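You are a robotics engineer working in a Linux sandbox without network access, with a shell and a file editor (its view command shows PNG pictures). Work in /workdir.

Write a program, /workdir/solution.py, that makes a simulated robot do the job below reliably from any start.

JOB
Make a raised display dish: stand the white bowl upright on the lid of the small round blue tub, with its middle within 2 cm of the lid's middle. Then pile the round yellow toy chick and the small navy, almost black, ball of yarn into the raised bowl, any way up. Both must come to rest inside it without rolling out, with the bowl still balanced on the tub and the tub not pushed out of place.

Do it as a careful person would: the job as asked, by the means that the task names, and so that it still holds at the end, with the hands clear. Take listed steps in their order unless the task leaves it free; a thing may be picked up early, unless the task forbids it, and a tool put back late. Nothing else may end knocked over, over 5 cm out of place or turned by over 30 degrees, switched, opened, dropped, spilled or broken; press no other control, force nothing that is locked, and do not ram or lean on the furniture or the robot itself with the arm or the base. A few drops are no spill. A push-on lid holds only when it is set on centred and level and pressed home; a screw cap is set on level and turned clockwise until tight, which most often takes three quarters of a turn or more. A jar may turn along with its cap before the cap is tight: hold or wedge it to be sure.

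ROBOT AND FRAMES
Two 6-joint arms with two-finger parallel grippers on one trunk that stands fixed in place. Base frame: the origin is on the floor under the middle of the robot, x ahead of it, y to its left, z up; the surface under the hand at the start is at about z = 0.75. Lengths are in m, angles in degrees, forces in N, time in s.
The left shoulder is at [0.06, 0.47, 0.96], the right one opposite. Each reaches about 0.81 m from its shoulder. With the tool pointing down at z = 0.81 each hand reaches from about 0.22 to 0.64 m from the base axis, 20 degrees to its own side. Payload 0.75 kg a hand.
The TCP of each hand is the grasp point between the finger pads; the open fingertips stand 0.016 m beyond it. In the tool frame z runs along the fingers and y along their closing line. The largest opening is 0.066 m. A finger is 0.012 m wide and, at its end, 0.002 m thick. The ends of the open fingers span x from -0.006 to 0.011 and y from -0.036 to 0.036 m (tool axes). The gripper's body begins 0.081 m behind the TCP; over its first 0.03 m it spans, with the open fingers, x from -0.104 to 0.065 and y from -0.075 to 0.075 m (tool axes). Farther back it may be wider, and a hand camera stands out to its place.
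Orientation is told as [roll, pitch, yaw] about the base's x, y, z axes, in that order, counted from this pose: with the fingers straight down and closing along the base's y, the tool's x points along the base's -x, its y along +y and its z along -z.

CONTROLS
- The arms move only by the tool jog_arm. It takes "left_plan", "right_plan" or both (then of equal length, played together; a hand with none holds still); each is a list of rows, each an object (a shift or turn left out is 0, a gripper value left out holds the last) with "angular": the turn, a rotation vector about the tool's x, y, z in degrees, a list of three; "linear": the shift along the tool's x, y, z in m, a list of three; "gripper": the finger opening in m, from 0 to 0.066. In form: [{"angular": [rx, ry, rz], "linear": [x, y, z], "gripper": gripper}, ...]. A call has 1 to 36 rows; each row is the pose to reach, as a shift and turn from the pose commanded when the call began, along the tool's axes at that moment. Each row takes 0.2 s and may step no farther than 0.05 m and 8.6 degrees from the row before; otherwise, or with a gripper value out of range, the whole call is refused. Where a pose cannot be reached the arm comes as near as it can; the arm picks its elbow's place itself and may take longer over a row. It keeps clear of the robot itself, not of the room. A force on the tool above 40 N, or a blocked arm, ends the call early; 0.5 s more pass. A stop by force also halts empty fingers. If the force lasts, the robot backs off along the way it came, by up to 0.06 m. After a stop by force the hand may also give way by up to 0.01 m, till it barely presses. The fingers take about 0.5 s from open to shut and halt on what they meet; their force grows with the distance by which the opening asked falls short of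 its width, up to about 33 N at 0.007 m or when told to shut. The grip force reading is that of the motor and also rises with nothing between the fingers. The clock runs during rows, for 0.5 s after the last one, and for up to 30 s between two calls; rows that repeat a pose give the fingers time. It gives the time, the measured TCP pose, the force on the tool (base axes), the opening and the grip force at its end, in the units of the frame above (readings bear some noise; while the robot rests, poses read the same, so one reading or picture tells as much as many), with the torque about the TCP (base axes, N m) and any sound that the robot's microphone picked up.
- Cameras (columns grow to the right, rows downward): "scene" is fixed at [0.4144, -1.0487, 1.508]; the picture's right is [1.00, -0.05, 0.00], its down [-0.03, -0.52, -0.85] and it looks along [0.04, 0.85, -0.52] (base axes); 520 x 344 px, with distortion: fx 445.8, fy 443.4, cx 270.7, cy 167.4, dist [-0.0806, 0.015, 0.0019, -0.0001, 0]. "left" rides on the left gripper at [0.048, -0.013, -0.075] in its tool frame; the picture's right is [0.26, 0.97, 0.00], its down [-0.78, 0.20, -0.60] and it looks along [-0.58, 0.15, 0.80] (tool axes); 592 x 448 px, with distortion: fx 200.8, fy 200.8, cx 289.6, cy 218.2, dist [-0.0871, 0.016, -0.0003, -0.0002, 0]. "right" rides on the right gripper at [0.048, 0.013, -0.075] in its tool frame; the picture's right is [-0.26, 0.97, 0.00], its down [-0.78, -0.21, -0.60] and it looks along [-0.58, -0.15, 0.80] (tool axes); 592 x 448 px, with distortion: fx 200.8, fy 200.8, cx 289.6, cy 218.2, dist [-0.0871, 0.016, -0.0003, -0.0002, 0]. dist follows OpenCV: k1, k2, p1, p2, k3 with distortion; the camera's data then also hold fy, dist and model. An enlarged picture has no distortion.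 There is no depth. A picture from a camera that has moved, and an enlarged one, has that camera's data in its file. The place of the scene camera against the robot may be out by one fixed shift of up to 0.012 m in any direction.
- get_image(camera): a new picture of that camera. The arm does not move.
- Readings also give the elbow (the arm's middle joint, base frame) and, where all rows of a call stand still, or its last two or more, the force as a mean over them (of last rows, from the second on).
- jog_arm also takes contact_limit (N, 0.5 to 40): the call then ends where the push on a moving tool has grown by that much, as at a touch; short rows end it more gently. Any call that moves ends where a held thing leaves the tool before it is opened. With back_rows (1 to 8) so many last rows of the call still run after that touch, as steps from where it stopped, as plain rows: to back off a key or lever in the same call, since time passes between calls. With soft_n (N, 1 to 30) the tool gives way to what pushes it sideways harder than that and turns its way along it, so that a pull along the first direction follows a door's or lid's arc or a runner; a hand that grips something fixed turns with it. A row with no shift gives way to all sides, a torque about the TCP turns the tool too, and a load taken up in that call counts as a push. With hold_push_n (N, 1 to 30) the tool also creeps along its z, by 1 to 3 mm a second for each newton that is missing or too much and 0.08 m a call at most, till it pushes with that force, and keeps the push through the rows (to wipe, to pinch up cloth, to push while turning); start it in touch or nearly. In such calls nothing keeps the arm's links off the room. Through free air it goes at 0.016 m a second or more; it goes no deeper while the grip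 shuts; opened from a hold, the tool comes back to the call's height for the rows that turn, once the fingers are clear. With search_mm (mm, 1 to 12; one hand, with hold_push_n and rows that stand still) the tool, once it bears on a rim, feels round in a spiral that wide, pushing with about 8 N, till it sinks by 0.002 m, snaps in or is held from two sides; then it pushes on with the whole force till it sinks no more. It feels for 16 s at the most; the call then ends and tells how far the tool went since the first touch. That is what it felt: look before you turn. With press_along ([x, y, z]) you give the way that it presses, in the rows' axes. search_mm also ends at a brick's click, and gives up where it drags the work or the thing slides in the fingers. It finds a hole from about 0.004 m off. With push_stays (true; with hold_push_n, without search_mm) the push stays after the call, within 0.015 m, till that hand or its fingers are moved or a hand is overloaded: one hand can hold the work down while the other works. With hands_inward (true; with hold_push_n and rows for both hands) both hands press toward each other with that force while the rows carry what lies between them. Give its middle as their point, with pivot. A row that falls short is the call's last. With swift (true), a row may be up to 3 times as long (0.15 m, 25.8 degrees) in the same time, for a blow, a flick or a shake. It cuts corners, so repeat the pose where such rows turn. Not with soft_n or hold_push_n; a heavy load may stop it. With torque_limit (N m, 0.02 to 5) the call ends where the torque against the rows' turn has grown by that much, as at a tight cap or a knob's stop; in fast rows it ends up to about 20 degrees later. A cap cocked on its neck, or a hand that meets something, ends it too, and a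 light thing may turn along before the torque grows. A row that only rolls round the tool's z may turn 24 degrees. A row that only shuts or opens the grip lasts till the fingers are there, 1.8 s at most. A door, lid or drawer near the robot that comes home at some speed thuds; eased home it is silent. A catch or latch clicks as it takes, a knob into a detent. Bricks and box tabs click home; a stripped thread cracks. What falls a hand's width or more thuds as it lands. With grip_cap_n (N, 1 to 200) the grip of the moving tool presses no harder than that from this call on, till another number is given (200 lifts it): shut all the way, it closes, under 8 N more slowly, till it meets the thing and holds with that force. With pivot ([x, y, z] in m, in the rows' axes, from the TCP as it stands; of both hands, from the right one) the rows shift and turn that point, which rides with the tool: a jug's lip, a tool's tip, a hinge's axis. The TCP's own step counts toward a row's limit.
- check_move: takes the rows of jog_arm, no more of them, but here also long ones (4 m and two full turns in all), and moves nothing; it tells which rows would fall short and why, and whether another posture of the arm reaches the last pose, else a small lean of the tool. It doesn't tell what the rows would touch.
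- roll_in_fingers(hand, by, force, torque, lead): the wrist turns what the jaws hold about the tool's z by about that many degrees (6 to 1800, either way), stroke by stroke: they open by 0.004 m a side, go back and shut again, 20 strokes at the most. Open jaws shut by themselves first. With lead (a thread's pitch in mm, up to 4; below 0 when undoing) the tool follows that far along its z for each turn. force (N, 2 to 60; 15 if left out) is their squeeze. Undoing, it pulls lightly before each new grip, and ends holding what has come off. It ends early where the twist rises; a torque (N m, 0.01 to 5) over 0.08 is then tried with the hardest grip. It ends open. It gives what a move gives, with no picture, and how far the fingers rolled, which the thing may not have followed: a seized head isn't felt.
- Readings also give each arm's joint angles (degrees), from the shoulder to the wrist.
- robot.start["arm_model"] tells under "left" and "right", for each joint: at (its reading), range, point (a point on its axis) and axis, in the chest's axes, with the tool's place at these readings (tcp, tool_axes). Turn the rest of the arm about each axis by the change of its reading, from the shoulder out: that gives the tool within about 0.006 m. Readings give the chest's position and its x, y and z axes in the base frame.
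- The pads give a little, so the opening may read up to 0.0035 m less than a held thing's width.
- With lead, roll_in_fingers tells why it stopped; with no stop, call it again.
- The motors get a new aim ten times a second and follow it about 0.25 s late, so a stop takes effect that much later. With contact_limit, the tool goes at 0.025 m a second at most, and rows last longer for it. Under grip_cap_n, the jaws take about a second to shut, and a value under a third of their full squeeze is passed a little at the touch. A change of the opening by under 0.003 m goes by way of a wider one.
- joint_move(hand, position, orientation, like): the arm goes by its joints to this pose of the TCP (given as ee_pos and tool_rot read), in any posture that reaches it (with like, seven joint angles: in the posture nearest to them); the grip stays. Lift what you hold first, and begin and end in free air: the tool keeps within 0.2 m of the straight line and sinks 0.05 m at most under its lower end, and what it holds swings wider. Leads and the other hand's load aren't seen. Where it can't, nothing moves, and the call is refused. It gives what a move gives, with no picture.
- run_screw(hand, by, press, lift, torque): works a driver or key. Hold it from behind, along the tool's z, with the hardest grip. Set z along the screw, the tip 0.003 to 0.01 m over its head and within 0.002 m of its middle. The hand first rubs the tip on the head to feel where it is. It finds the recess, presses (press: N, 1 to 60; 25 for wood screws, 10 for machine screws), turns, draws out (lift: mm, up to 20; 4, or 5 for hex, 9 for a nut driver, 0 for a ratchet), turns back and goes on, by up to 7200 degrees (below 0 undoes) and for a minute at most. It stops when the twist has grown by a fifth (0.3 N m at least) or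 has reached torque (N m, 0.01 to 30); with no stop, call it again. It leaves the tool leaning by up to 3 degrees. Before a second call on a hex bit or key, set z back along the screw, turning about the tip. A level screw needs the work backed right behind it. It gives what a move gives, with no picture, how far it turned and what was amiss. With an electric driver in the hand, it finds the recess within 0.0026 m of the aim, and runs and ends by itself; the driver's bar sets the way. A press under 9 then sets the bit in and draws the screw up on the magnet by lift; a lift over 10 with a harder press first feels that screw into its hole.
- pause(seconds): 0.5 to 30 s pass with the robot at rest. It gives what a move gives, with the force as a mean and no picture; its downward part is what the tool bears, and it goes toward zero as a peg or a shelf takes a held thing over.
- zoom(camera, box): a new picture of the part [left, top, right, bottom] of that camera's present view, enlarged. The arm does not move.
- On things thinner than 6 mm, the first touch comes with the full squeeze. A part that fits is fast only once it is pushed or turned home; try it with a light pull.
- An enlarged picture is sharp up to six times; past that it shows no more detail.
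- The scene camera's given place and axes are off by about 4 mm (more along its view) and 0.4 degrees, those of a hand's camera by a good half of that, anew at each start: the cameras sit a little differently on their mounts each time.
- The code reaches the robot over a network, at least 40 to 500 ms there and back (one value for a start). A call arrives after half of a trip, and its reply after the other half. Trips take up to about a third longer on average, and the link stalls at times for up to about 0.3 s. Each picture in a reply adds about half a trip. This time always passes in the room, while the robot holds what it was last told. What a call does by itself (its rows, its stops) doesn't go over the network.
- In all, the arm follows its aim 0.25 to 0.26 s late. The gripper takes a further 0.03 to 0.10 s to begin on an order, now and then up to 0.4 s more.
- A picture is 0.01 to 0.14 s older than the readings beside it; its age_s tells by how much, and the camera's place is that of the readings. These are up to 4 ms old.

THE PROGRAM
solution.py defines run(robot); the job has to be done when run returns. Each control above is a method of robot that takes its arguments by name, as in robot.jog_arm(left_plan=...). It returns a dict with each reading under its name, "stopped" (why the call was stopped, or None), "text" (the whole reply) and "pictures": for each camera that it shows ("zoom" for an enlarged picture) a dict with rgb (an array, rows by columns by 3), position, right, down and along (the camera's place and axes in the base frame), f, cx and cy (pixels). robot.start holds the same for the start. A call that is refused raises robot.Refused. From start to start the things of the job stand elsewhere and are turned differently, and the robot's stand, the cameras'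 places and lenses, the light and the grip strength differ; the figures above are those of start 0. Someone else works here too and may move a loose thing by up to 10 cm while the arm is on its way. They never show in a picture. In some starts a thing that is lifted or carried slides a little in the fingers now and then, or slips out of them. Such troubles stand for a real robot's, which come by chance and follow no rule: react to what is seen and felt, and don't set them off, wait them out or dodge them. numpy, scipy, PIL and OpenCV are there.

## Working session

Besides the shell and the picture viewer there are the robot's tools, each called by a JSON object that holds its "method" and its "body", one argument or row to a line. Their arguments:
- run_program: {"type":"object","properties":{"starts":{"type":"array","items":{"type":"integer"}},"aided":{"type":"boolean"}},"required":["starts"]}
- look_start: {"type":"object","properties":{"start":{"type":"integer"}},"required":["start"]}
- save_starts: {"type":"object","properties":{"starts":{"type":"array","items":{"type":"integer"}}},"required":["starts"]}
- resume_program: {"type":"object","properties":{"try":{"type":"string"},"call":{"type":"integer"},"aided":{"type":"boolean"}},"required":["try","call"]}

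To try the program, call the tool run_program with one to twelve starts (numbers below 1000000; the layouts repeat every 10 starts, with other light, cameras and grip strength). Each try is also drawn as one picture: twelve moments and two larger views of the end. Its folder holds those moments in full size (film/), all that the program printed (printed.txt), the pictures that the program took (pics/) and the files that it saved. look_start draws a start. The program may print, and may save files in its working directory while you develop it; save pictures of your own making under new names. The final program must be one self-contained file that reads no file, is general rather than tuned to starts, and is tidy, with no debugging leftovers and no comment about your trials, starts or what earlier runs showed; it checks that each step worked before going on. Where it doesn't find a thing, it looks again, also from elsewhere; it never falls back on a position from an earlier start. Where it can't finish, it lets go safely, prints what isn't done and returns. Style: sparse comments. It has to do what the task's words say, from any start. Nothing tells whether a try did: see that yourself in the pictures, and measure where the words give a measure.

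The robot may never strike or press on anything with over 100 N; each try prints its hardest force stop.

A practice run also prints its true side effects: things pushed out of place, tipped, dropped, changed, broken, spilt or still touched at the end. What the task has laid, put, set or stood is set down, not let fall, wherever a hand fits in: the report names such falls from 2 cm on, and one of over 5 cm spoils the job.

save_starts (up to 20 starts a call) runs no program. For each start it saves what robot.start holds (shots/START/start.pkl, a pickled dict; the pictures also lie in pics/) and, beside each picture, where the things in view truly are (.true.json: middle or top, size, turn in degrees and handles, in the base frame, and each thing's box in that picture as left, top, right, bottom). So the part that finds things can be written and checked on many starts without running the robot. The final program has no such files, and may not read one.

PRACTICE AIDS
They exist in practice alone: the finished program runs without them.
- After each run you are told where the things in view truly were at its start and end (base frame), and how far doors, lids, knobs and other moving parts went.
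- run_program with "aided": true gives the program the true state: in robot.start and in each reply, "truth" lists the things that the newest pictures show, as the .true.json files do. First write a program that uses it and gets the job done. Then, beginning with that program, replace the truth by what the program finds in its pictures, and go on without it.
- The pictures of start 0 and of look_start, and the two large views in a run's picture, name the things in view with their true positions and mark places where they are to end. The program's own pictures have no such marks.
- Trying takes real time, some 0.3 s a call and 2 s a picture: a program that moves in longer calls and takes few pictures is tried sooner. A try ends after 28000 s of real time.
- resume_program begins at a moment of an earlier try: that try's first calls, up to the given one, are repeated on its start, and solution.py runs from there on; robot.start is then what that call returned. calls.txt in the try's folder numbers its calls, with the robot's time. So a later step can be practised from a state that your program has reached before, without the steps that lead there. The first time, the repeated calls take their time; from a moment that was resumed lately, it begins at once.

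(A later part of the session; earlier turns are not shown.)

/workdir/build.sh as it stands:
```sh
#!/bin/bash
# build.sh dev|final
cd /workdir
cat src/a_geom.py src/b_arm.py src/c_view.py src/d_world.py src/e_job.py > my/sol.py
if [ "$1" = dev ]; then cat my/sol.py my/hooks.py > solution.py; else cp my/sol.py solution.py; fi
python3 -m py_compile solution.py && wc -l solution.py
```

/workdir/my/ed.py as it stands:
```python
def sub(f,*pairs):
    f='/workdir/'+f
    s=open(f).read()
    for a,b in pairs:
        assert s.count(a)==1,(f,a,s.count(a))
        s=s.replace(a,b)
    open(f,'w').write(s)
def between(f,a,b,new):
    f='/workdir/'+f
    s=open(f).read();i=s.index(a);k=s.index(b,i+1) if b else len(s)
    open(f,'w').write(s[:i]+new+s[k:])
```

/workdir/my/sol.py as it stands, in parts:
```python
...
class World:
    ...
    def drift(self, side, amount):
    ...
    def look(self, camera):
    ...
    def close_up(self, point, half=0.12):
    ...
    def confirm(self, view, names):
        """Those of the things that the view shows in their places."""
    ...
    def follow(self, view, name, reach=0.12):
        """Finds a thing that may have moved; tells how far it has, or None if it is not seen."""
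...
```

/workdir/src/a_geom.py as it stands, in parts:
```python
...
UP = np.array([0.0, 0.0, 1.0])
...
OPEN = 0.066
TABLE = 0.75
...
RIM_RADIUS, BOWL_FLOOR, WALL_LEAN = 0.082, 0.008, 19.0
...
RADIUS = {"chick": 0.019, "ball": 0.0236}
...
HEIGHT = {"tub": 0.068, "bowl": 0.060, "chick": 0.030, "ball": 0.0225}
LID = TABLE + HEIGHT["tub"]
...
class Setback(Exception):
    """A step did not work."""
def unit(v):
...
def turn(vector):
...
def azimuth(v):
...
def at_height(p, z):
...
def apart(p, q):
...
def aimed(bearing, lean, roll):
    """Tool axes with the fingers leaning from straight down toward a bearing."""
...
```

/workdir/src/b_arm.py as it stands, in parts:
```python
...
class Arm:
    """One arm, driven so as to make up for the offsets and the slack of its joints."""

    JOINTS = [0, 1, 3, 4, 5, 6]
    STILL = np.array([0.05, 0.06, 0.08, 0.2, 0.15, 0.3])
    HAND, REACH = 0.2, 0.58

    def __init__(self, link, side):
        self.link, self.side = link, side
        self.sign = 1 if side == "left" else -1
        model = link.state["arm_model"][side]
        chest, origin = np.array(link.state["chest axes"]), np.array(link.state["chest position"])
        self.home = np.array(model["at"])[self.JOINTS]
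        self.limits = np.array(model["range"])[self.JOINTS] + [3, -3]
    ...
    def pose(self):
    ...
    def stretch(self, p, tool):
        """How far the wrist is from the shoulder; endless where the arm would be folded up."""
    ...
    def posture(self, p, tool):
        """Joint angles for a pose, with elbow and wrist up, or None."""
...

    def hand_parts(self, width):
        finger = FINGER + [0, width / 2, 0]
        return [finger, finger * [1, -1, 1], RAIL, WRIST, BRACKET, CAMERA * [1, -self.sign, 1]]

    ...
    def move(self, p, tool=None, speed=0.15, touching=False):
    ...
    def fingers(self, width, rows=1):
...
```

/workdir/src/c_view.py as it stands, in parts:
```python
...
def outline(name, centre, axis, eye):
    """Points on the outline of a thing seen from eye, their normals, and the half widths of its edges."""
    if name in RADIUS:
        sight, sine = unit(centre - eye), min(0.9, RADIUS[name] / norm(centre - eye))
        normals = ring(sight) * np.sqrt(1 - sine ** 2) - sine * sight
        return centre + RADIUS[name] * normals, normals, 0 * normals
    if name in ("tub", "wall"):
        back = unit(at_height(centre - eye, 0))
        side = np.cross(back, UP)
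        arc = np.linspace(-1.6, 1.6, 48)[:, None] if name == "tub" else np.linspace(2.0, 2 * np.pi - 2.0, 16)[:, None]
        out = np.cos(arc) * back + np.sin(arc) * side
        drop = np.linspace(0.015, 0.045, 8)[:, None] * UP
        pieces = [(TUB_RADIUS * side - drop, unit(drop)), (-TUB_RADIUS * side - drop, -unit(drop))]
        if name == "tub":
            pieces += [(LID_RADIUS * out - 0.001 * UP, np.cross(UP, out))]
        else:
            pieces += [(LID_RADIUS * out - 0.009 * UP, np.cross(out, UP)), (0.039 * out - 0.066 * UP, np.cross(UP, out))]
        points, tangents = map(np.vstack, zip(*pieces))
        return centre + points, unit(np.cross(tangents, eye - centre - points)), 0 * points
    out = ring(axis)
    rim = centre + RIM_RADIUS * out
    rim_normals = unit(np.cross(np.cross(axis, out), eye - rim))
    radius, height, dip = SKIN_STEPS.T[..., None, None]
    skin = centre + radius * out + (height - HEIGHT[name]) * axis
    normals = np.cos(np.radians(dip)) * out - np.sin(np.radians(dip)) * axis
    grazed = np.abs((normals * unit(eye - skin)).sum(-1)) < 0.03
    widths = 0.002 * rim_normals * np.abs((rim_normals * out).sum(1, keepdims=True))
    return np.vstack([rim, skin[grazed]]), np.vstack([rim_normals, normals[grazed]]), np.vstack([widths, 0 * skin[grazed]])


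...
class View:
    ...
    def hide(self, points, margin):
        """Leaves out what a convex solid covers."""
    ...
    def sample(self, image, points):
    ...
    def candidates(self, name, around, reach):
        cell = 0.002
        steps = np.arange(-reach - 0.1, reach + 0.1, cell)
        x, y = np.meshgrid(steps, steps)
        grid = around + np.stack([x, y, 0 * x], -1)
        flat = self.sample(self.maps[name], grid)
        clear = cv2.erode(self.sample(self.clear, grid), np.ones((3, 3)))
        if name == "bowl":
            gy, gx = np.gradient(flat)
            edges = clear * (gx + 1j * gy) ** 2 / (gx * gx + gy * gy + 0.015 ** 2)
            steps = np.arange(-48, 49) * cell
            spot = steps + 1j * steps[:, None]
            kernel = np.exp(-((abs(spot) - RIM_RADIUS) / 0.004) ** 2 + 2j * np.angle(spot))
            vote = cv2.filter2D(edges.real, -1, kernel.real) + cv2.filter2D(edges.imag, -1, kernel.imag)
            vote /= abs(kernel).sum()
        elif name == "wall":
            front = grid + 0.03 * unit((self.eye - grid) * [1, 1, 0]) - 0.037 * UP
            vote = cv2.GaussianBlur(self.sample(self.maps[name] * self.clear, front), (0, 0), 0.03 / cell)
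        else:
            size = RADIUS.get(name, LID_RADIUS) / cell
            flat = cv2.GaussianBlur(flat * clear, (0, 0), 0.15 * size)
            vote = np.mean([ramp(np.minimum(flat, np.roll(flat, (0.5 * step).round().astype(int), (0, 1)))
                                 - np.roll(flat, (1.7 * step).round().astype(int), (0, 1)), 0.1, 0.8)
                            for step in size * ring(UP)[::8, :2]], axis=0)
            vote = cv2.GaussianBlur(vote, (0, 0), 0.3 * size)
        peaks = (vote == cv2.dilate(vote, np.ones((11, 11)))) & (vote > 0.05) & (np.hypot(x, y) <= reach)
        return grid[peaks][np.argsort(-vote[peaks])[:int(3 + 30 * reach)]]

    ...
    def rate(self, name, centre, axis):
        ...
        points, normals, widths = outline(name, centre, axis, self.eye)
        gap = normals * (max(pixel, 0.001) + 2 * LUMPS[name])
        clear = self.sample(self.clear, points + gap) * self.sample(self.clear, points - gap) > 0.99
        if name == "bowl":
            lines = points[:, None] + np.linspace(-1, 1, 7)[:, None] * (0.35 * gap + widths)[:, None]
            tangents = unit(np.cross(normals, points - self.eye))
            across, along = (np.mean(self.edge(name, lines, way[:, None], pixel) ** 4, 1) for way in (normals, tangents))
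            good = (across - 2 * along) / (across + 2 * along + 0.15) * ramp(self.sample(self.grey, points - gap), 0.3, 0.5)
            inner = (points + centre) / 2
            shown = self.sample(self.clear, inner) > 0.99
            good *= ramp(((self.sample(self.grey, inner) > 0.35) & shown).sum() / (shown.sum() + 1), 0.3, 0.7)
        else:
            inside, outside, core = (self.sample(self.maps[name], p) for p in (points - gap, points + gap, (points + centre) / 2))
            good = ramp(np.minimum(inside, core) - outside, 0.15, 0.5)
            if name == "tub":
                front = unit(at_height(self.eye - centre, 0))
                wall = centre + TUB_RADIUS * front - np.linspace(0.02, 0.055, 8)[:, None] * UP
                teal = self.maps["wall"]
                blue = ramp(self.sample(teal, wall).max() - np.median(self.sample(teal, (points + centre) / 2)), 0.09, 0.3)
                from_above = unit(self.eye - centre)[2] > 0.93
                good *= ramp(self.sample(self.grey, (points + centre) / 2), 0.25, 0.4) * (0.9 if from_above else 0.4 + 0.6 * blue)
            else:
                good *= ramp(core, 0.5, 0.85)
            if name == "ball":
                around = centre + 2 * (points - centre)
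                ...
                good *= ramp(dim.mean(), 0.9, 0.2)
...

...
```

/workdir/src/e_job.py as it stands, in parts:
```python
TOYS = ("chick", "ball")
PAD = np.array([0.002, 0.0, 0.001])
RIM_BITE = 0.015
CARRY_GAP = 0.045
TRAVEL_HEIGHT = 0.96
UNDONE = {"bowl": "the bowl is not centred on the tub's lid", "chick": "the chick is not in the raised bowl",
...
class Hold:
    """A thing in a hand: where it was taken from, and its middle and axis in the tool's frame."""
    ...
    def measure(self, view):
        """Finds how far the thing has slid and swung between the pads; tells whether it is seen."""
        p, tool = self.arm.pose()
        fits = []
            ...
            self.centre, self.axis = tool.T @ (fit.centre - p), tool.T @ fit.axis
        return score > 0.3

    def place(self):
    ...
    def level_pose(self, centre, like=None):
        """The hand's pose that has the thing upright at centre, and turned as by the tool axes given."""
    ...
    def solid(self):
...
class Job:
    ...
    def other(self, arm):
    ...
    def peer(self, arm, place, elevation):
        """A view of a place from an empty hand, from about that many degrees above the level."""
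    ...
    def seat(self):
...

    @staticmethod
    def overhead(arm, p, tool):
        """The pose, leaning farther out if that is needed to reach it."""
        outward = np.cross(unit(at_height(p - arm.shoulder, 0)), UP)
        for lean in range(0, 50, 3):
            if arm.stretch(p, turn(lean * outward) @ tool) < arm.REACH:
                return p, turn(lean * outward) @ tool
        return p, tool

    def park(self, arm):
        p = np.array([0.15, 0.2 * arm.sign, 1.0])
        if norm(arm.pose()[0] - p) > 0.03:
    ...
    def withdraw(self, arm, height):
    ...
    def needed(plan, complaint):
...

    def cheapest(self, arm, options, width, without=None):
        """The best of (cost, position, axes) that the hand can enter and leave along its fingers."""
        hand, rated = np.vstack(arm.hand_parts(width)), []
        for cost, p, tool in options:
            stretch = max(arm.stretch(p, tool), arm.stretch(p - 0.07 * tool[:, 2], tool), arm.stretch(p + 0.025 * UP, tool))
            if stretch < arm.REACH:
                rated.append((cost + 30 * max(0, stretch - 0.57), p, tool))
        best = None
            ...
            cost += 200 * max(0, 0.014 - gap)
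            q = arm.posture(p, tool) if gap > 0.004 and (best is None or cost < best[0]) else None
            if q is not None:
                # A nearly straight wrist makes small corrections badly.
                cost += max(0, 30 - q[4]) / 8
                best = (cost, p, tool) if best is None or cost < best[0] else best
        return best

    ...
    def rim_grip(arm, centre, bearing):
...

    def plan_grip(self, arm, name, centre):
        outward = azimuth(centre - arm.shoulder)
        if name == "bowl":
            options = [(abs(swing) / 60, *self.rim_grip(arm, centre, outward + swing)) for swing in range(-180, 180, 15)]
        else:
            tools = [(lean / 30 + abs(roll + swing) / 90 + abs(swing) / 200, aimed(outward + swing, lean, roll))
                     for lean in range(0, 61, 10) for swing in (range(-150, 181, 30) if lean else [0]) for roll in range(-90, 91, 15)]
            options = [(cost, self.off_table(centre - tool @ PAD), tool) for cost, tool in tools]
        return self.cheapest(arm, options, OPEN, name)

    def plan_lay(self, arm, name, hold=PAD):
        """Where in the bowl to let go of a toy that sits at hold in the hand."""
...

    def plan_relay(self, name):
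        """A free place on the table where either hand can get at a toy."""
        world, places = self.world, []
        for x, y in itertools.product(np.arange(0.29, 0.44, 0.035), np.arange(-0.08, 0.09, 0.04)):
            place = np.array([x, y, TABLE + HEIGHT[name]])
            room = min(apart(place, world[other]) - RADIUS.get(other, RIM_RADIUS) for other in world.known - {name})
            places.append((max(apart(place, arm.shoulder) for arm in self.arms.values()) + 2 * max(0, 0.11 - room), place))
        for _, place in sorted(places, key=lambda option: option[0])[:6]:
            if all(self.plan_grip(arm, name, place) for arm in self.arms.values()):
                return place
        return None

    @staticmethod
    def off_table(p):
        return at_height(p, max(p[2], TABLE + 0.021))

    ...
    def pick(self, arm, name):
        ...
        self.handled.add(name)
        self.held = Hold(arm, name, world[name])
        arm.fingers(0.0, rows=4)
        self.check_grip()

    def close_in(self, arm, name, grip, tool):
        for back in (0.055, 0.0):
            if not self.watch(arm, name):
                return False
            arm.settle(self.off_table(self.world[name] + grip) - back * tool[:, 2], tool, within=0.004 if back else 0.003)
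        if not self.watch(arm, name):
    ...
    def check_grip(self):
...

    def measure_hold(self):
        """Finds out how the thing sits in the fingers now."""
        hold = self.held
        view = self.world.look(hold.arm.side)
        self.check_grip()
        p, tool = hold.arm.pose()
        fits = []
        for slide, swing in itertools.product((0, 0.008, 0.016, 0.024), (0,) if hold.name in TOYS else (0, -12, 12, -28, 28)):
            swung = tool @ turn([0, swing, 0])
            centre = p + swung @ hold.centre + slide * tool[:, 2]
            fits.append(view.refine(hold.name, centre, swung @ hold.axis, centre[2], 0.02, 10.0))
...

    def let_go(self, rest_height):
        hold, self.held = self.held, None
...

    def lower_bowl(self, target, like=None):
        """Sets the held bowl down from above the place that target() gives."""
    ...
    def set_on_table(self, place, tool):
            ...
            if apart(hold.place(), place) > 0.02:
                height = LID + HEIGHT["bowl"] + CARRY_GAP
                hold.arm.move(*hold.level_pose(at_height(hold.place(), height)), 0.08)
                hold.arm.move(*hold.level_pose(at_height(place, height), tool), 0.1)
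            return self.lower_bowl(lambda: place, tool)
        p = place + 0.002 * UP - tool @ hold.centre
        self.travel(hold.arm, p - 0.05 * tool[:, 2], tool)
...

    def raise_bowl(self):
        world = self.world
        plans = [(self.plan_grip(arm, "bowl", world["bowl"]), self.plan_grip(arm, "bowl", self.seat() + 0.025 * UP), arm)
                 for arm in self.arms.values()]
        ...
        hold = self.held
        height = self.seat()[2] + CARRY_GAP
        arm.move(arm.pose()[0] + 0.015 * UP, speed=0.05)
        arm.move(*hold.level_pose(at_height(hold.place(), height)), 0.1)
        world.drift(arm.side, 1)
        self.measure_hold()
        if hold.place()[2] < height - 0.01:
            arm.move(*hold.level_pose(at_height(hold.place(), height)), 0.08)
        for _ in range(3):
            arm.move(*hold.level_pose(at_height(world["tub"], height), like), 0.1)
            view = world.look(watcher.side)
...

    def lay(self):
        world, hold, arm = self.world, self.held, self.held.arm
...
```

View /workdir/my/v1.png

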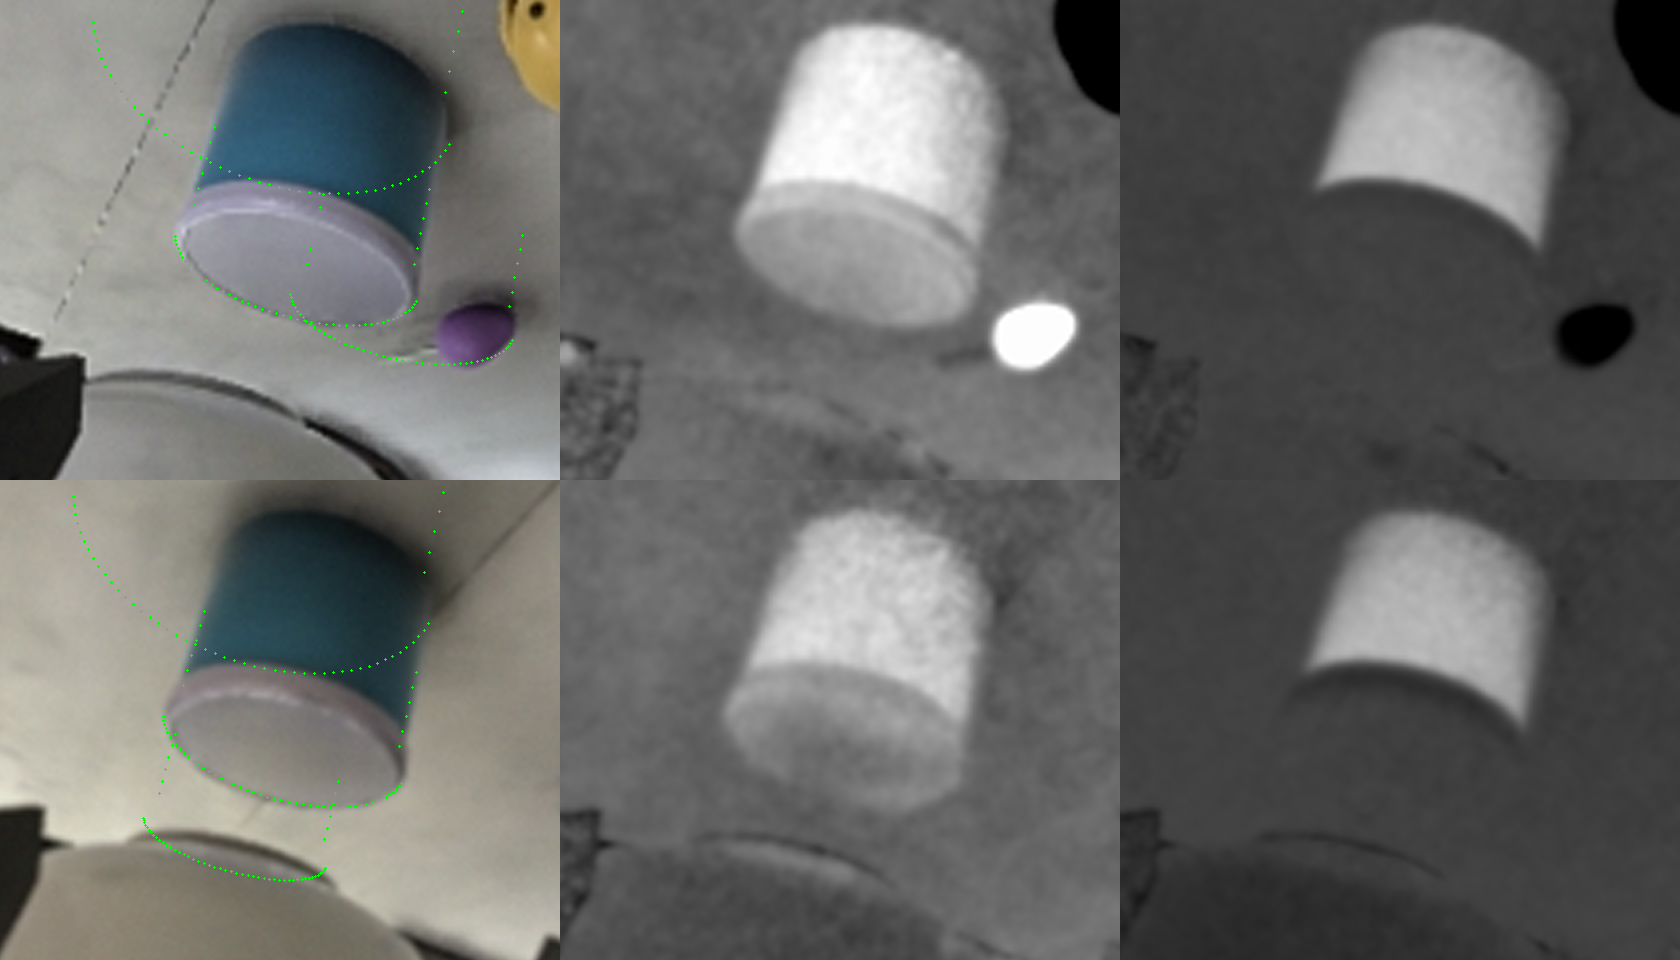

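```bash
cd /workdir && python3 - <<'E'
import sys;sys.path.insert(0,'my')
from ed import *
sub('src/c_view.py',('LID_RADIUS * out - 0.009 * UP','LID_RADIUS * out - 0.007 * UP'),('0.039 * out - 0.066 * UP','0.038 * out - 0.065 * UP'),
('''        if name == "bowl":
            lines = points''','''        inner = (points + (points.mean(0) if name == "wall" else centre)) / 2
        if name == "bowl":
            lines = points'''),
('''            inner = (points + centre) / 2
''',''),
('points + gap, (points + centre) / 2))','points + gap, inner))'),('self.sample(teal, (points + centre) / 2)','self.sample(teal, inner)'),('self.sample(self.grey, (points + centre) / 2)','self.sample(self.grey, inner)'))
between('src/e_job.py','    def measure_hold','    def let_go','''    def measure_hold(self):
        hold = self.held
        view = self.world.look(hold.arm.side)
        self.check_grip()
        if not hold.measure(view) and hold.name == "bowl":
            raise Setback("the bowl is not seen in the hand")
        view.hide(*hold.solid())
        self.world.confirm(view, self.world.known - {hold.name})

''')
sub('src/e_job.py',('Hold(arm, name, world[name])','Hold(arm, name, world[name], world[name] + grip, tool)'),
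('''    def cheapest(self, arm, options, width, without=None):
        """The best of (cost, position, axes) that the hand can enter and leave along its fingers."""''','''    def cheapest(self, arm, options, width, without=None, lift=0.01):
        """The best of (cost, position, axes) that the hand can enter along its fingers and lift from."""'''),
('arm.stretch(p - 0.07 * tool[:, 2], tool), arm.stretch(p + 0.025 * UP, tool))','arm.stretch(p - 0.05 * tool[:, 2], tool), arm.stretch(p + lift * UP, tool))'),
('30 * max(0, stretch - 0.57)','30 * max(0, stretch - 0.56)'),
('''            q = arm.posture(p, tool) if gap > 0.004 and (best is None or cost < best[0]) else None
            if q is not None:
                # A nearly straight wrist makes small corrections badly.
                cost += max(0, 30 - q[4]) / 8
                best = (cost, p, tool) if best is None or cost < best[0] else best
''','''            if gap > 0.004 and (best is None or cost < best[0]):
                cost += max(arm.strain(p, tool), arm.strain(p + lift * UP, tool))
                best = (cost, p, tool) if cost < (best[0] if best else np.inf) else best
'''),
('''    def plan_grip(self, arm, name, centre):
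        outward = azimuth(centre - arm.shoulder)
        if name == "bowl":
            options = [(abs(swing) / 60, *self.rim_grip(arm, centre, outward + swing)) for swing in range(-180, 180, 15)]
        else:
            tools = [(lean / 30 + abs(roll + swing) / 90 + abs(swing) / 200, aimed(outward + swing, lean, roll))
                     for lean in range(0, 61, 10) for swing in (range(-150, 181, 30) if lean else [0]) for roll in range(-90, 91, 15)]
            options = [(cost, self.off_table(centre - tool @ PAD), tool) for cost, tool in tools]
        return self.cheapest(arm, options, OPEN, name)
''','''    def plan_grip(self, arm, name, centre):
        outward = azimuth(centre - arm.shoulder)
        if name == "bowl":
            options = [(abs(swing) / 60, *self.rim_grip(arm, centre, outward + swing)) for swing in range(-180, 180, 15)]
            return self.cheapest(arm, options, OPEN, name, CARRY_HEIGHT + 0.02 - centre[2])
        tools = [(lean / 30 + abs(roll + swing) / 90 + abs(swing) / 200, aimed(outward + swing, lean, roll))
                 for lean in range(0, 61, 10) for swing in (range(-150, 181, 30) if lean else [0]) for roll in range(-90, 91, 15)]
        return self.cheapest(arm, [(cost, self.off_table(centre - tool @ PAD), tool) for cost, tool in tools], OPEN, name)
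'''),
('CARRY_GAP = 0.045\n','CARRY_HEIGHT = LID + HEIGHT["bowl"] + 0.04\n'),
('''                height = LID + HEIGHT["bowl"] + CARRY_GAP
                hold.arm.move(*hold.level_pose(at_height(hold.place(), height)), 0.08)
                hold.arm.move(*hold.level_pose(at_height(place, height), tool), 0.1)
''','''                hold.arm.move(*hold.level_pose(at_height(hold.place(), CARRY_HEIGHT)), 0.08)
                hold.arm.move(*hold.level_pose(at_height(place, CARRY_HEIGHT), tool), 0.1)
'''),
('self.seat() + 0.025 * UP), arm)','self.seat()), arm)'),
('''        height = self.seat()[2] + CARRY_GAP
        arm.move(arm.pose()[0] + 0.015 * UP, speed=0.05)
        arm.move(*hold.level_pose(at_height(hold.place(), height)), 0.1)
''','''        arm.move(*hold.level_pose(at_height(hold.place(), CARRY_HEIGHT)), 0.08)
'''),
('''        if hold.place()[2] < height - 0.01:
            arm.move(*hold.level_pose(at_height(hold.place(), height)), 0.08)''','''        if hold.place()[2] < CARRY_HEIGHT - 0.008:
            arm.move(*hold.level_pose(at_height(hold.place(), CARRY_HEIGHT)), 0.08)'''),
('at_height(world["tub"], height)','at_height(world["tub"], CARRY_HEIGHT)'),
)
between('src/e_job.py','    @staticmethod\n    def overhead','    def park(','''    @staticmethod
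    def overhead(arm, p, tool):
        """The pose, leaning out or in as far as is needed to reach it."""
        outward = np.cross(unit(at_height(p - arm.shoulder, 0)), UP)
        for lean in sorted(range(-30, 50, 3), key=abs):
            leaning = turn(lean * outward) @ tool
            if arm.stretch(p, leaning) < arm.REACH and arm.strain(p, leaning) < 2:
                return p, leaning
        return p, tool

''')
sub('src/b_arm.py',('''    def hand_parts''','''    def strain(self, p, tool):
        """How badly a pose suits the wrist: it should be neither nearly straight nor near the end of its roll."""
        q = self.posture(p, tool)
        return np.inf if q is None else max(0, 30 - q[4]) / 8 + max(0, abs(q[5]) - 135) / 10

    def hand_parts'''))
E
./build.sh dev; python3 my/o1.py | cut -c1-60; python3 my/p1.py
```

```text
1173 solution.py
008_start0 20 tub 0.90 [ 2.4 -1.3 -3.2] bowl 0.58 0.66 [ 0.6
008_start0 54 tub 0.83 [ 3.5 -1.7 -2.4] bowl 0.66 0.66 [ 8.4
008_start0 87 tub 0.82 [ 3.8  1.4 -1.9] bowl 0.66 0.69 [2.4 
008_start0 119 tub 0.82 [ 4.7  1.7 -1.8] bowl 0.69 0.71 [ 8.
008_start0 152 tub 0.82 [ 5.2  0.9 -2. ] bowl 0.78 0.70 [ 5.
008_start0 183 tub 0.83 [ 5.4  1.2 -1.8] bowl 0.74 0.70 [ 4.
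008_start0 215 tub 0.83 [ 6.1  1.9 -1.4] bowl 0.74 0.65 [ 8.
008_start6 23 tub 0.80 [-2.3 -1.5 -3.8] bowl 0.61 0.67 [ 0.1
008_start6 63 tub 0.85 [-2.4  0.7 -1.5] bowl 0.00 0.00 [-239
008_start6 77 tub 0.82 [-0.8 -0.4 -3.3] bowl 0.59 0.64 [ 0.4
008_start6 110 tub 0.82 [-0.1  0.1 -3.7] bowl 0.71 0.64 [0. 
008_start6 141 tub 0.81 [ 0.3  1.  -3.3] bowl 0.66 0.64 [ 2.
008_start6 172 tub 0.81 [ 0.6  1.7 -2.6] bowl 0.68 0.64 [ 0.
0 bowl c0.5 lean19 j4=33 j5=-32 d[-77.   6. -14.] | c0.4 lean19 j4=58 j5=-90 d[-57. -52. -14.]
   chick c1.5 lean20 j4=54 j5=-55 d[ 0. -2.  2.] | L c3.6 lean35 j4=44 j5=33 d[ -4. -25. -13.] | R c4.7 lean35  4.4s
   ball c0.3 lean0 j4=55 j5=30 d[ 2. -0.  1.] | L c5.8 lean30 j4=45 j5=-0 d[-18.  17.  -5.] | R c7.8 lean45  7.0s
1 bowl c0.8 lean19 j4=36 j5=-7 d[-75.  16. -14.] | c0.0 lean19 j4=49 j5=-90 d[-37. -68. -14.]
   chick c1.2 lean20 j4=40 j5=-136 d[-1. -1.  1.] | L c0.6 lean0 j4=67 j5=-0 d[ 13. -16. -17.] | R c1.9 lean30  1.3s
   ball c0.2 lean0 j4=32 j5=15 d[ 2. -1.  1.] | L c3.2 lean0 j4=60 j5=-0 d[-20.  24. -19.] | R c4.6 lean40  3.3s
2 bowl c0.5 lean19 j4=33 j5=-32 d[-76.  13. -14.] | None
   chick c2.2 lean30 j4=33 j5=-0 d[ 1. -1.  2.] | L c4.9 lean40 j4=37 j5=18 d[-11. -14. -16.] | R c5.6 lean40  5.0s
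   ball c0.7 lean20 j4=35 j5=-0 d[ 1. -1.  2.] | L c7.2 lean30 j4=49 j5=-0 d[-29.  26.   3.] | R c8.7 lean40  7.4s
3 bowl c1.5 lean19 j4=56 j5=33 d[-50.  59. -14.] | c0.0 lean19 j4=38 j5=-90 d[-43. -64. -14.]
   chick c0.3 lean0 j4=58 j5=-15 d[ 1. -1.  1.] | L c0.9 lean10 j4=65 j5=-0 d[ 11. -17. -17.] | R c0.9 lean10  1.3s
   ball c1.5 lean10 j4=44 j5=-118 d[-2. -1.  1.] | L c3.2 lean0 j4=72 j5=-0 d[-17.  26. -19.] | R c3.8 lean0 j 3.7s
4 bowl c0.8 lean19 j4=31 j5=3 d[-75.  18. -14.] | c0.0 lean19 j4=42 j5=-90 d[-51. -58. -14.]
   chick c0.0 lean0 j4=42 j5=-0 d[ 2. -1.  1.] | L c1.2 lean25 j4=50 j5=-0 d[ 12. -15. -16.] | R c1.1 lean20  1.2s
   ball c0.0 lean0 j4=36 j5=-0 d[ 1. -1.  1.] | L c3.8 lean10 j4=67 j5=-0 d[-19.  25. -18.] | R c4.0 lean10  3.5s
5 bowl c1.5 lean19 j4=48 j5=43 d[-35.  69. -14.] | c0.0 lean19 j4=52 j5=-90 d[-60. -49. -14.]
   chick c0.9 lean20 j4=45 j5=-0 d[ 1. -1.  2.] | L c5.8 lean40 j4=39 j5=-0 d[ -6.   6. -10.] | R c3.0 lean30  3.3s
   ball c0.0 lean0 j4=42 j5=-0 d[ 1. -1.  1.] | L c7.7 lean40 j4=34 j5=-0 d[-28.  28.  15.] | R c6.5 lean20  4.8s
6 bowl c0.5 lean19 j4=32 j5=-31 d[-77.  -1. -14.] | c0.0 lean19 j4=46 j5=-90 d[-51. -58. -14.]
   chick c0.1 lean0 j4=48 j5=-0 d[ 2. -1.  1.] | L c1.2 lean25 j4=49 j5=-0 d[ 13. -15. -16.] | R c1.5 lean25  1.2s
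   ball c1.1 lean20 j4=30 j5=52 d[ 1. -1.  2.] | L c3.8 lean10 j4=66 j5=-0 d[-21.  23. -18.] | R c4.7 lean30  3.4s
7 bowl c0.8 lean19 j4=31 j5=4 d[-64.  43. -14.] | c0.0 lean19 j4=38 j5=-90 d[-62. -46. -14.]
   chick c0.7 lean20 j4=45 j5=-0 d[ 1. -1.  2.] | L None | R c0.9 lean10  1.7s
   ball c0.7 lean20 j4=42 j5=-0 d[ 1. -1.  2.] | L c8.2 lean40 j4=39 j5=-0 d[-23.  31.   4.] | R c3.2 lean0 j 3.3s
8 bowl c0.8 lean19 j4=31 j5=4 d[-75.  19. -14.] | c0.0 lean19 j4=36 j5=-90 d[-50. -59. -14.]
   chick c0.0 lean0 j4=39 j5=-0 d[ 2. -1.  1.] | L c1.2 lean25 j4=51 j5=-0 d[ 11. -16. -16.] | R c0.8 lean5 j 1.1s
   ball c0.3 lean0 j4=49 j5=30 d[ 2. -1.  1.] | L c3.8 lean10 j4=67 j5=-0 d[-17.  26. -18.] | R c3.7 lean0 j 3.2s
9 bowl c0.5 lean19 j4=34 j5=-33 d[-77.   7. -14.] | c0.0 lean19 j4=51 j5=-90 d[-61. -48. -14.]
   chick c0.2 lean0 j4=62 j5=15 d[ 2. -1.  1.] | L c6.7 lean40 j4=38 j5=-0 d[-18.  18.  -7.] | R c2.7 lean35  2.5s
   ball c0.0 lean0 j4=62 j5=-0 d[ 1. -2.  1.] | L c9.1 lean50 j4=29 j5=-0 d[ 0. -0. 21.] | R c5.6 lean45  4.7s
```

```bash
cd /workdir && python3 - <<'E'
import sys;sys.path.insert(0,'my')
from ed import *
sub('src/b_arm.py',('0.2, 0.58','0.2, 0.59'))
sub('src/e_job.py',('30 * max(0, stretch - 0.56)','50 * max(0, stretch - 0.565)'),('arm.stretch(p, leaning) < arm.REACH and','arm.stretch(p, leaning) < arm.REACH - 0.005 and'))
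between('src/e_job.py','    def plan_relay','    @staticmethod\n    def off_table','''    def plan_relay(self, name):
        """A free place on the table where either hand can get at a thing."""
        world, places = self.world, []
        for x, y in itertools.product(np.arange(0.29, 0.44, 0.035), np.arange(-0.08, 0.09, 0.04)):
            place = np.array([x, y, TABLE + HEIGHT[name]])
            room = min(apart(place, world[other]) - RADIUS.get(other, RIM_RADIUS) for other in world.known - {name})
            room -= RADIUS.get(name, RIM_RADIUS)
            if room > 0.01:
                places.append((max(apart(place, arm.shoulder) for arm in self.arms.values()) + 2 * max(0, 0.09 - room), place))
        for _, place in sorted(places, key=lambda option: option[0])[:8]:
            if all(self.plan_grip(arm, name, place) for arm in self.arms.values()):
                return place
        return None

''')
between('src/e_job.py','    def raise_bowl','    def lay(','''    def bring(self, name):
        """Takes a thing to its place, or to where the other hand can, if that is much better placed for it."""
        world, arms = self.world, self.arms.values()
        grips = {arm: self.plan_grip(arm, name, world[name]) for arm in arms}
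        ends = {arm: self.plan_lay(arm, name) if name in TOYS else self.plan_grip(arm, name, self.seat()) for arm in arms}
        ways = [(grips[giver][0] + ends[taker][0] + (0 if giver is taker else 3.0), giver, taker)
                for giver in arms for taker in arms if grips[giver] and ends[taker]]
        for _, giver, taker in sorted(ways, key=lambda way: way[0]):
            place = None if giver is taker else self.plan_relay(name)
            if giver is taker or place is not None:
                break
        else:
            raise Setback(f"no arm can bring the {name} to its place")
        if place is None and name == "bowl":
            return self.raise_bowl(giver)
        self.park(self.other(giver))
        self.pick(giver, name)
        if place is None:
            view = self.lay()
        else:
            view = self.set_on_table(at_height(place, min(place[2], world[name][2])), self.plan_grip(giver, name, place)[2])
        world.confirm(view, world.known - {name})
        self.needed(world.follow(view, name, 0.06), f"the {name} is not seen where it was put")

    def raise_bowl(self, arm):
        world, watcher = self.world, self.other(arm)
        world.confirm(self.peer(watcher, world["tub"], 25), world.known)
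        self.pick(arm, "bowl")
        for _ in range(3):
            self.carry_bowl(world["tub"], self.needed(self.plan_grip(arm, "bowl", self.seat()), "the tub is out of reach")[2])
            view = world.look(watcher.side)
            view.hide(*self.held.solid())
            if self.needed(world.follow(view, "tub"), "the tub is not seen under the bowl") < 0.012:
                break
        else:
            raise Setback("the tub does not stay in place")
        seen = world.confirm(self.lower_bowl(self.seat()), ["bowl"])
        self.park(arm)
        if not seen | world.confirm(world.close_up(world["bowl"] - 0.03 * UP), ["bowl"]):
            raise Setback("the bowl did not stay on the lid")

''')
between('src/e_job.py','    def lower_bowl','        p = place + 0.002','''    def carry_bowl(self, place, like):
        hold = self.held
        for _ in range(3):
            self.measure_hold()
            if hold.place()[2] > CARRY_HEIGHT - 0.008:
                break
            hold.arm.move(*hold.level_pose(at_height(hold.place(), CARRY_HEIGHT)), 0.08)
        hold.arm.move(*hold.level_pose(at_height(place, CARRY_HEIGHT), like), 0.1)

    def lower_bowl(self, place):
        hold = self.held
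        for _ in range(4):
            self.measure_hold()
            if apart(hold.place(), place) < 0.005 and hold.place()[2] < place[2] + 0.022:
                break
            hold.arm.move(*hold.level_pose(place + 0.015 * UP), 0.05)
        hold.arm.move(*hold.level_pose(place - 0.002 * UP), 0.025, touching=True)
        return self.let_go(place[2])

    def set_on_table(self, place, tool):
        hold = self.held
        if hold.name == "bowl":
            if apart(hold.place(), place) > 0.02:
                self.carry_bowl(place, tool)
            return self.lower_bowl(place)
''')
sub('src/e_job.py',('''        arm.fingers(0.0, rows=4)
        self.check_grip()
''','''        arm.fingers(0.0, rows=4)
        self.check_grip()
        if name in TOYS:
            self.withdraw(arm, arm.pose()[0][2] + 0.04)
        else:
            arm.move(*self.held.level_pose(at_height(world[name], CARRY_HEIGHT)), 0.08)
            world.drift(arm.side, 1)
'''),
('''        if not hold.measure(view) and hold.name == "bowl":
            raise Setback("the bowl is not seen in the hand")
''','''        hold.measure(view)
'''),
('''        """Finds how far the thing has slid and swung between the pads; tells whether it is seen."""''','''        """Finds how far the thing has slid and swung between the pads."""'''),
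('''        return score > 0.3
''',''))
E
./build.sh dev
```

```text
1177 solution.py
```

{"method": "run_program", "body": {
  "starts": [6,3,0],
  "aided": true
}}

```text
start 6: the program crashed; ended at 0 s after 0 calls; force stops 0; side effects: none; picture: runs/010_start6/film.png
truly, at the start (base frame, m): white bowl middle [0.498, -0.197, 0.781], turned -144.0 degrees; blue tub lid middle [0.463, 0.009, 0.814], turned -122.0 degrees; yellow toy chick middle [0.46, 0.306, 0.774], turned 140.0 degrees; navy yarn ball middle [0.32, 0.057, 0.772], turned 42.0 degrees; blue tub middle [0.463, 0.009, 0.78], turned -122.0 degrees; purple toy tulip middle [0.629, 0.001, 0.767], turned -86.0 degrees
truly, at the end (base frame, m): white bowl middle [0.498, -0.197, 0.781], turned -144.0 degrees; blue tub lid middle [0.463, 0.009, 0.814], turned -122.0 degrees; yellow toy chick middle [0.46, 0.306, 0.774], turned 140.0 degrees; navy yarn ball middle [0.32, 0.057, 0.772], turned 42.0 degrees; blue tub middle [0.463, 0.009, 0.78], turned -122.0 degrees; purple toy tulip middle [0.629, 0.001, 0.767], turned -86.0 degrees
Traceback (most recent call last):
  File "solution.py", line 1171, in run
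    try:_run(robot)
        ~~~~^^^^^^^
  File "solution.py", line 1078, in run
    left = Job(robot).work()
  File "solution.py", line 1068, in work
    self.raise_bowl() if left[0] == "bowl" else self.fetch(left[0])
    ~~~~~~~~~~~~~~~^^
TypeError: Job.raise_bowl() missing 1 required positional argument: 'arm'

start 3: the program crashed; ended at 0 s after 0 calls; force stops 0; side effects: none; picture: runs/010_start3/film.png
truly, at the start (base frame, m): white bowl middle [0.353, -0.207, 0.781], turned 81.0 degrees; blue tub lid middle [0.36, 0.005, 0.814], turned -12.0 degrees; yellow toy chick middle [0.507, 0.243, 0.774], turned -162.0 degrees; navy yarn ball middle [0.395, 0.156, 0.772], turned -32.0 degrees; blue tub middle [0.36, 0.005, 0.78], turned -12.0 degrees; purple toy tulip middle [0.69, -0.003, 0.767], turned -86.0 degrees
truly, at the end (base frame, m): white bowl middle [0.353, -0.207, 0.781], turned 81.0 degrees; blue tub lid middle [0.36, 0.005, 0.814], turned -12.0 degrees; yellow toy chick middle [0.507, 0.243, 0.774], turned -162.0 degrees; navy yarn ball middle [0.395, 0.156, 0.772], turned -32.0 degrees; blue tub middle [0.36, 0.005, 0.78], turned -12.0 degrees; purple toy tulip middle [0.69, -0.003, 0.767], turned -86.0 degrees
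Traceback (most recent call last):
  File "solution.py", line 1171, in run
    try:_run(robot)
        ~~~~^^^^^^^
  File "solution.py", line 1078, in run
    left = Job(robot).work()
  File "solution.py", line 1068, in work
    self.raise_bowl() if left[0] == "bowl" else self.fetch(left[0])
    ~~~~~~~~~~~~~~~^^
TypeError: Job.raise_bowl() missing 1 required positional argument: 'arm'

start 0: the program crashed; ended at 0 s after 0 calls; force stops 0; side effects: none; picture: runs/010_start0/film.png
truly, at the start (base frame, m): white bowl middle [0.53, -0.232, 0.781], turned 18.0 degrees; blue tub lid middle [0.557, 0.015, 0.814], turned -146.0 degrees; yellow toy chick middle [0.579, 0.126, 0.774], turned -124.0 degrees; navy yarn ball middle [0.441, 0.164, 0.772], turned -75.0 degrees; blue tub middle [0.557, 0.015, 0.78], turned -146.0 degrees; purple toy tulip middle [0.69, -0.108, 0.767], turned -86.0 degrees
truly, at the end (base frame, m): white bowl middle [0.53, -0.232, 0.781], turned 18.0 degrees; blue tub lid middle [0.557, 0.015, 0.814], turned -146.0 degrees; yellow toy chick middle [0.579, 0.126, 0.774], turned -124.0 degrees; navy yarn ball middle [0.441, 0.164, 0.772], turned -75.0 degrees; blue tub middle [0.557, 0.015, 0.78], turned -146.0 degrees; purple toy tulip middle [0.69, -0.108, 0.767], turned -86.0 degrees
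Traceback (most recent call last):
  File "solution.py", line 1171, in run
    try:_run(robot)
        ~~~~^^^^^^^
  File "solution.py", line 1078, in run
    left = Job(robot).work()
  File "solution.py", line 1068, in work
    self.raise_bowl() if left[0] == "bowl" else self.fetch(left[0])
    ~~~~~~~~~~~~~~~^^
TypeError: Job.raise_bowl() missing 1 required positional argument: 'arm'
```

```bash
cd /workdir && sed -i 's/self.raise_bowl() if left\[0\] == "bowl" else self.fetch(left\[0\])/self.bring(left[0])/' src/e_job.py && ./build.sh dev
```

```text
1177 solution.py
```

{"method": "run_program", "body": {
  "starts": [6,3,0],
  "aided": true
}}

```text
start 6: the program ran to its end; ended at 154 s after 76 calls; force stops 0; side effects: none; picture: runs/011_start6/film.png
truly, at the start (base frame, m): white bowl middle [0.498, -0.197, 0.781], turned -144.0 degrees; blue tub lid middle [0.463, 0.009, 0.814], turned -122.0 degrees; yellow toy chick middle [0.46, 0.306, 0.774], turned 140.0 degrees; navy yarn ball middle [0.32, 0.057, 0.772], turned 42.0 degrees; blue tub middle [0.463, 0.009, 0.78], turned -122.0 degrees; purple toy tulip middle [0.629, 0.001, 0.767], turned -86.0 degrees
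truly, at the end (base frame, m): white bowl middle [0.461, 0.009, 0.849], turned -118.0 degrees; yellow toy chick middle [0.476, -0.011, 0.853], turned 117.0 degrees; navy yarn ball middle [0.438, 0.029, 0.847], turned 22.0 degrees; blue tub middle [0.463, 0.01, 0.78], turned -124.0 degrees
truly, parts that move: trolley castor turns from 0 (shut) to 360 (open) degrees: 0 at the start, 0 to 0 on the way, 0 at the end; trolley wheel turns from 0 (shut) to 360 (open) degrees: 0 at the start, 0 to 0 on the way, 0 at the end; trolley wheel turns from 0 (shut) to 360 (open) degrees: 0 at the start, 0 to 0 on the way, 0 at the end; trolley wheel turns from 0 (shut) to 360 (open) degrees: 0 at the start, 0 to 0 on the way, 0 at the end; trolley castor turns from 0 (shut) to 360 (open) degrees: 0 at the start, 0 to 0 on the way, 0 at the end; trolley castor turns from 0 (shut) to 360 (open) degrees: 0 at the start, 0 to 0 on the way, 0 at the end; top white drawer unit drawer slides from 0 (shut) to 475 (open) mm: 0 at the start, 0 to 0 on the way, 0 at the end
Done.

start 3: the program ran to its end; ended at 138 s after 67 calls; force stops 0; side effects: none; picture: runs/011_start3/film.png
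truly, at the start (base frame, m): white bowl middle [0.353, -0.207, 0.781], turned 81.0 degrees; blue tub lid middle [0.36, 0.005, 0.814], turned -12.0 degrees; yellow toy chick middle [0.507, 0.243, 0.774], turned -162.0 degrees; navy yarn ball middle [0.395, 0.156, 0.772], turned -32.0 degrees; blue tub middle [0.36, 0.005, 0.78], turned -12.0 degrees; purple toy tulip middle [0.69, -0.003, 0.767], turned -86.0 degrees
truly, at the end (base frame, m): white bowl middle [0.361, -0.001, 0.849], turned -176.0 degrees; yellow toy chick middle [0.372, -0.013, 0.85], turned 165.0 degrees; navy yarn ball middle [0.342, 0.028, 0.85], turned 40.0 degrees; blue tub middle [0.361, 0.005, 0.78], turned -11.0 degrees
truly, parts that move: trolley castor turns from 0 (shut) to 360 (open) degrees: 0 at the start, 0 to 0 on the way, 0 at the end; trolley wheel turns from 0 (shut) to 360 (open) degrees: 0 at the start, 0 to 0 on the way, 0 at the end; top white drawer unit drawer slides from 0 (shut) to 475 (open) mm: 0 at the start, 0 to 0 on the way, 0 at the end; trolley castor turns from 0 (shut) to 360 (open) degrees: 0 at the start, 0 to 0 on the way, 0 at the end; trolley wheel turns from 0 (shut) to 360 (open) degrees: 0 at the start, 0 to 0 on the way, 0 at the end; trolley castor turns from 0 (shut) to 360 (open) degrees: 0 at the start, 0 to 0 on the way, 0 at the end; trolley wheel turns from 0 (shut) to 360 (open) degrees: 0 at the start, 0 to 0 on the way, 0 at the end
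Done.

start 0: the program ran to its end; ended at 128 s after 68 calls; force stops 0; side effects: none; picture: runs/011_start0/film.png
truly, at the start (base frame, m): white bowl middle [0.53, -0.232, 0.781], turned 18.0 degrees; blue tub lid middle [0.557, 0.015, 0.814], turned -146.0 degrees; yellow toy chick middle [0.579, 0.126, 0.774], turned -124.0 degrees; navy yarn ball middle [0.441, 0.164, 0.772], turned -75.0 degrees; blue tub middle [0.557, 0.015, 0.78], turned -146.0 degrees; purple toy tulip middle [0.69, -0.108, 0.767], turned -86.0 degrees
truly, at the end (base frame, m): white bowl middle [0.559, 0.011, 0.849], turned 60.0 degrees; blue tub lid middle [0.558, 0.014, 0.814], turned -145.0 degrees; yellow toy chick middle [0.555, 0.015, 0.85], turned -115.0 degrees; navy yarn ball middle [0.585, -0.016, 0.851], turned -121.0 degrees; blue tub middle [0.558, 0.014, 0.78], turned -145.0 degrees; purple toy tulip middle [0.69, -0.108, 0.767], turned -86.0 degrees; top white drawer unit drawer middle [0.469, -0.12, 0.639], slid to 0.0 (shut 0.0, open 0.475)
truly, parts that move: trolley castor turns from 0 (shut) to 360 (open) degrees: 0 at the start, 0 to 0 on the way, 0 at the end; trolley wheel turns from 0 (shut) to 360 (open) degrees: 0 at the start, 0 to 0 on the way, 0 at the end; top white drawer unit drawer slides from 0 (shut) to 475 (open) mm: 0 at the start, 0 to 0 on the way, 0 at the end
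Done.
```

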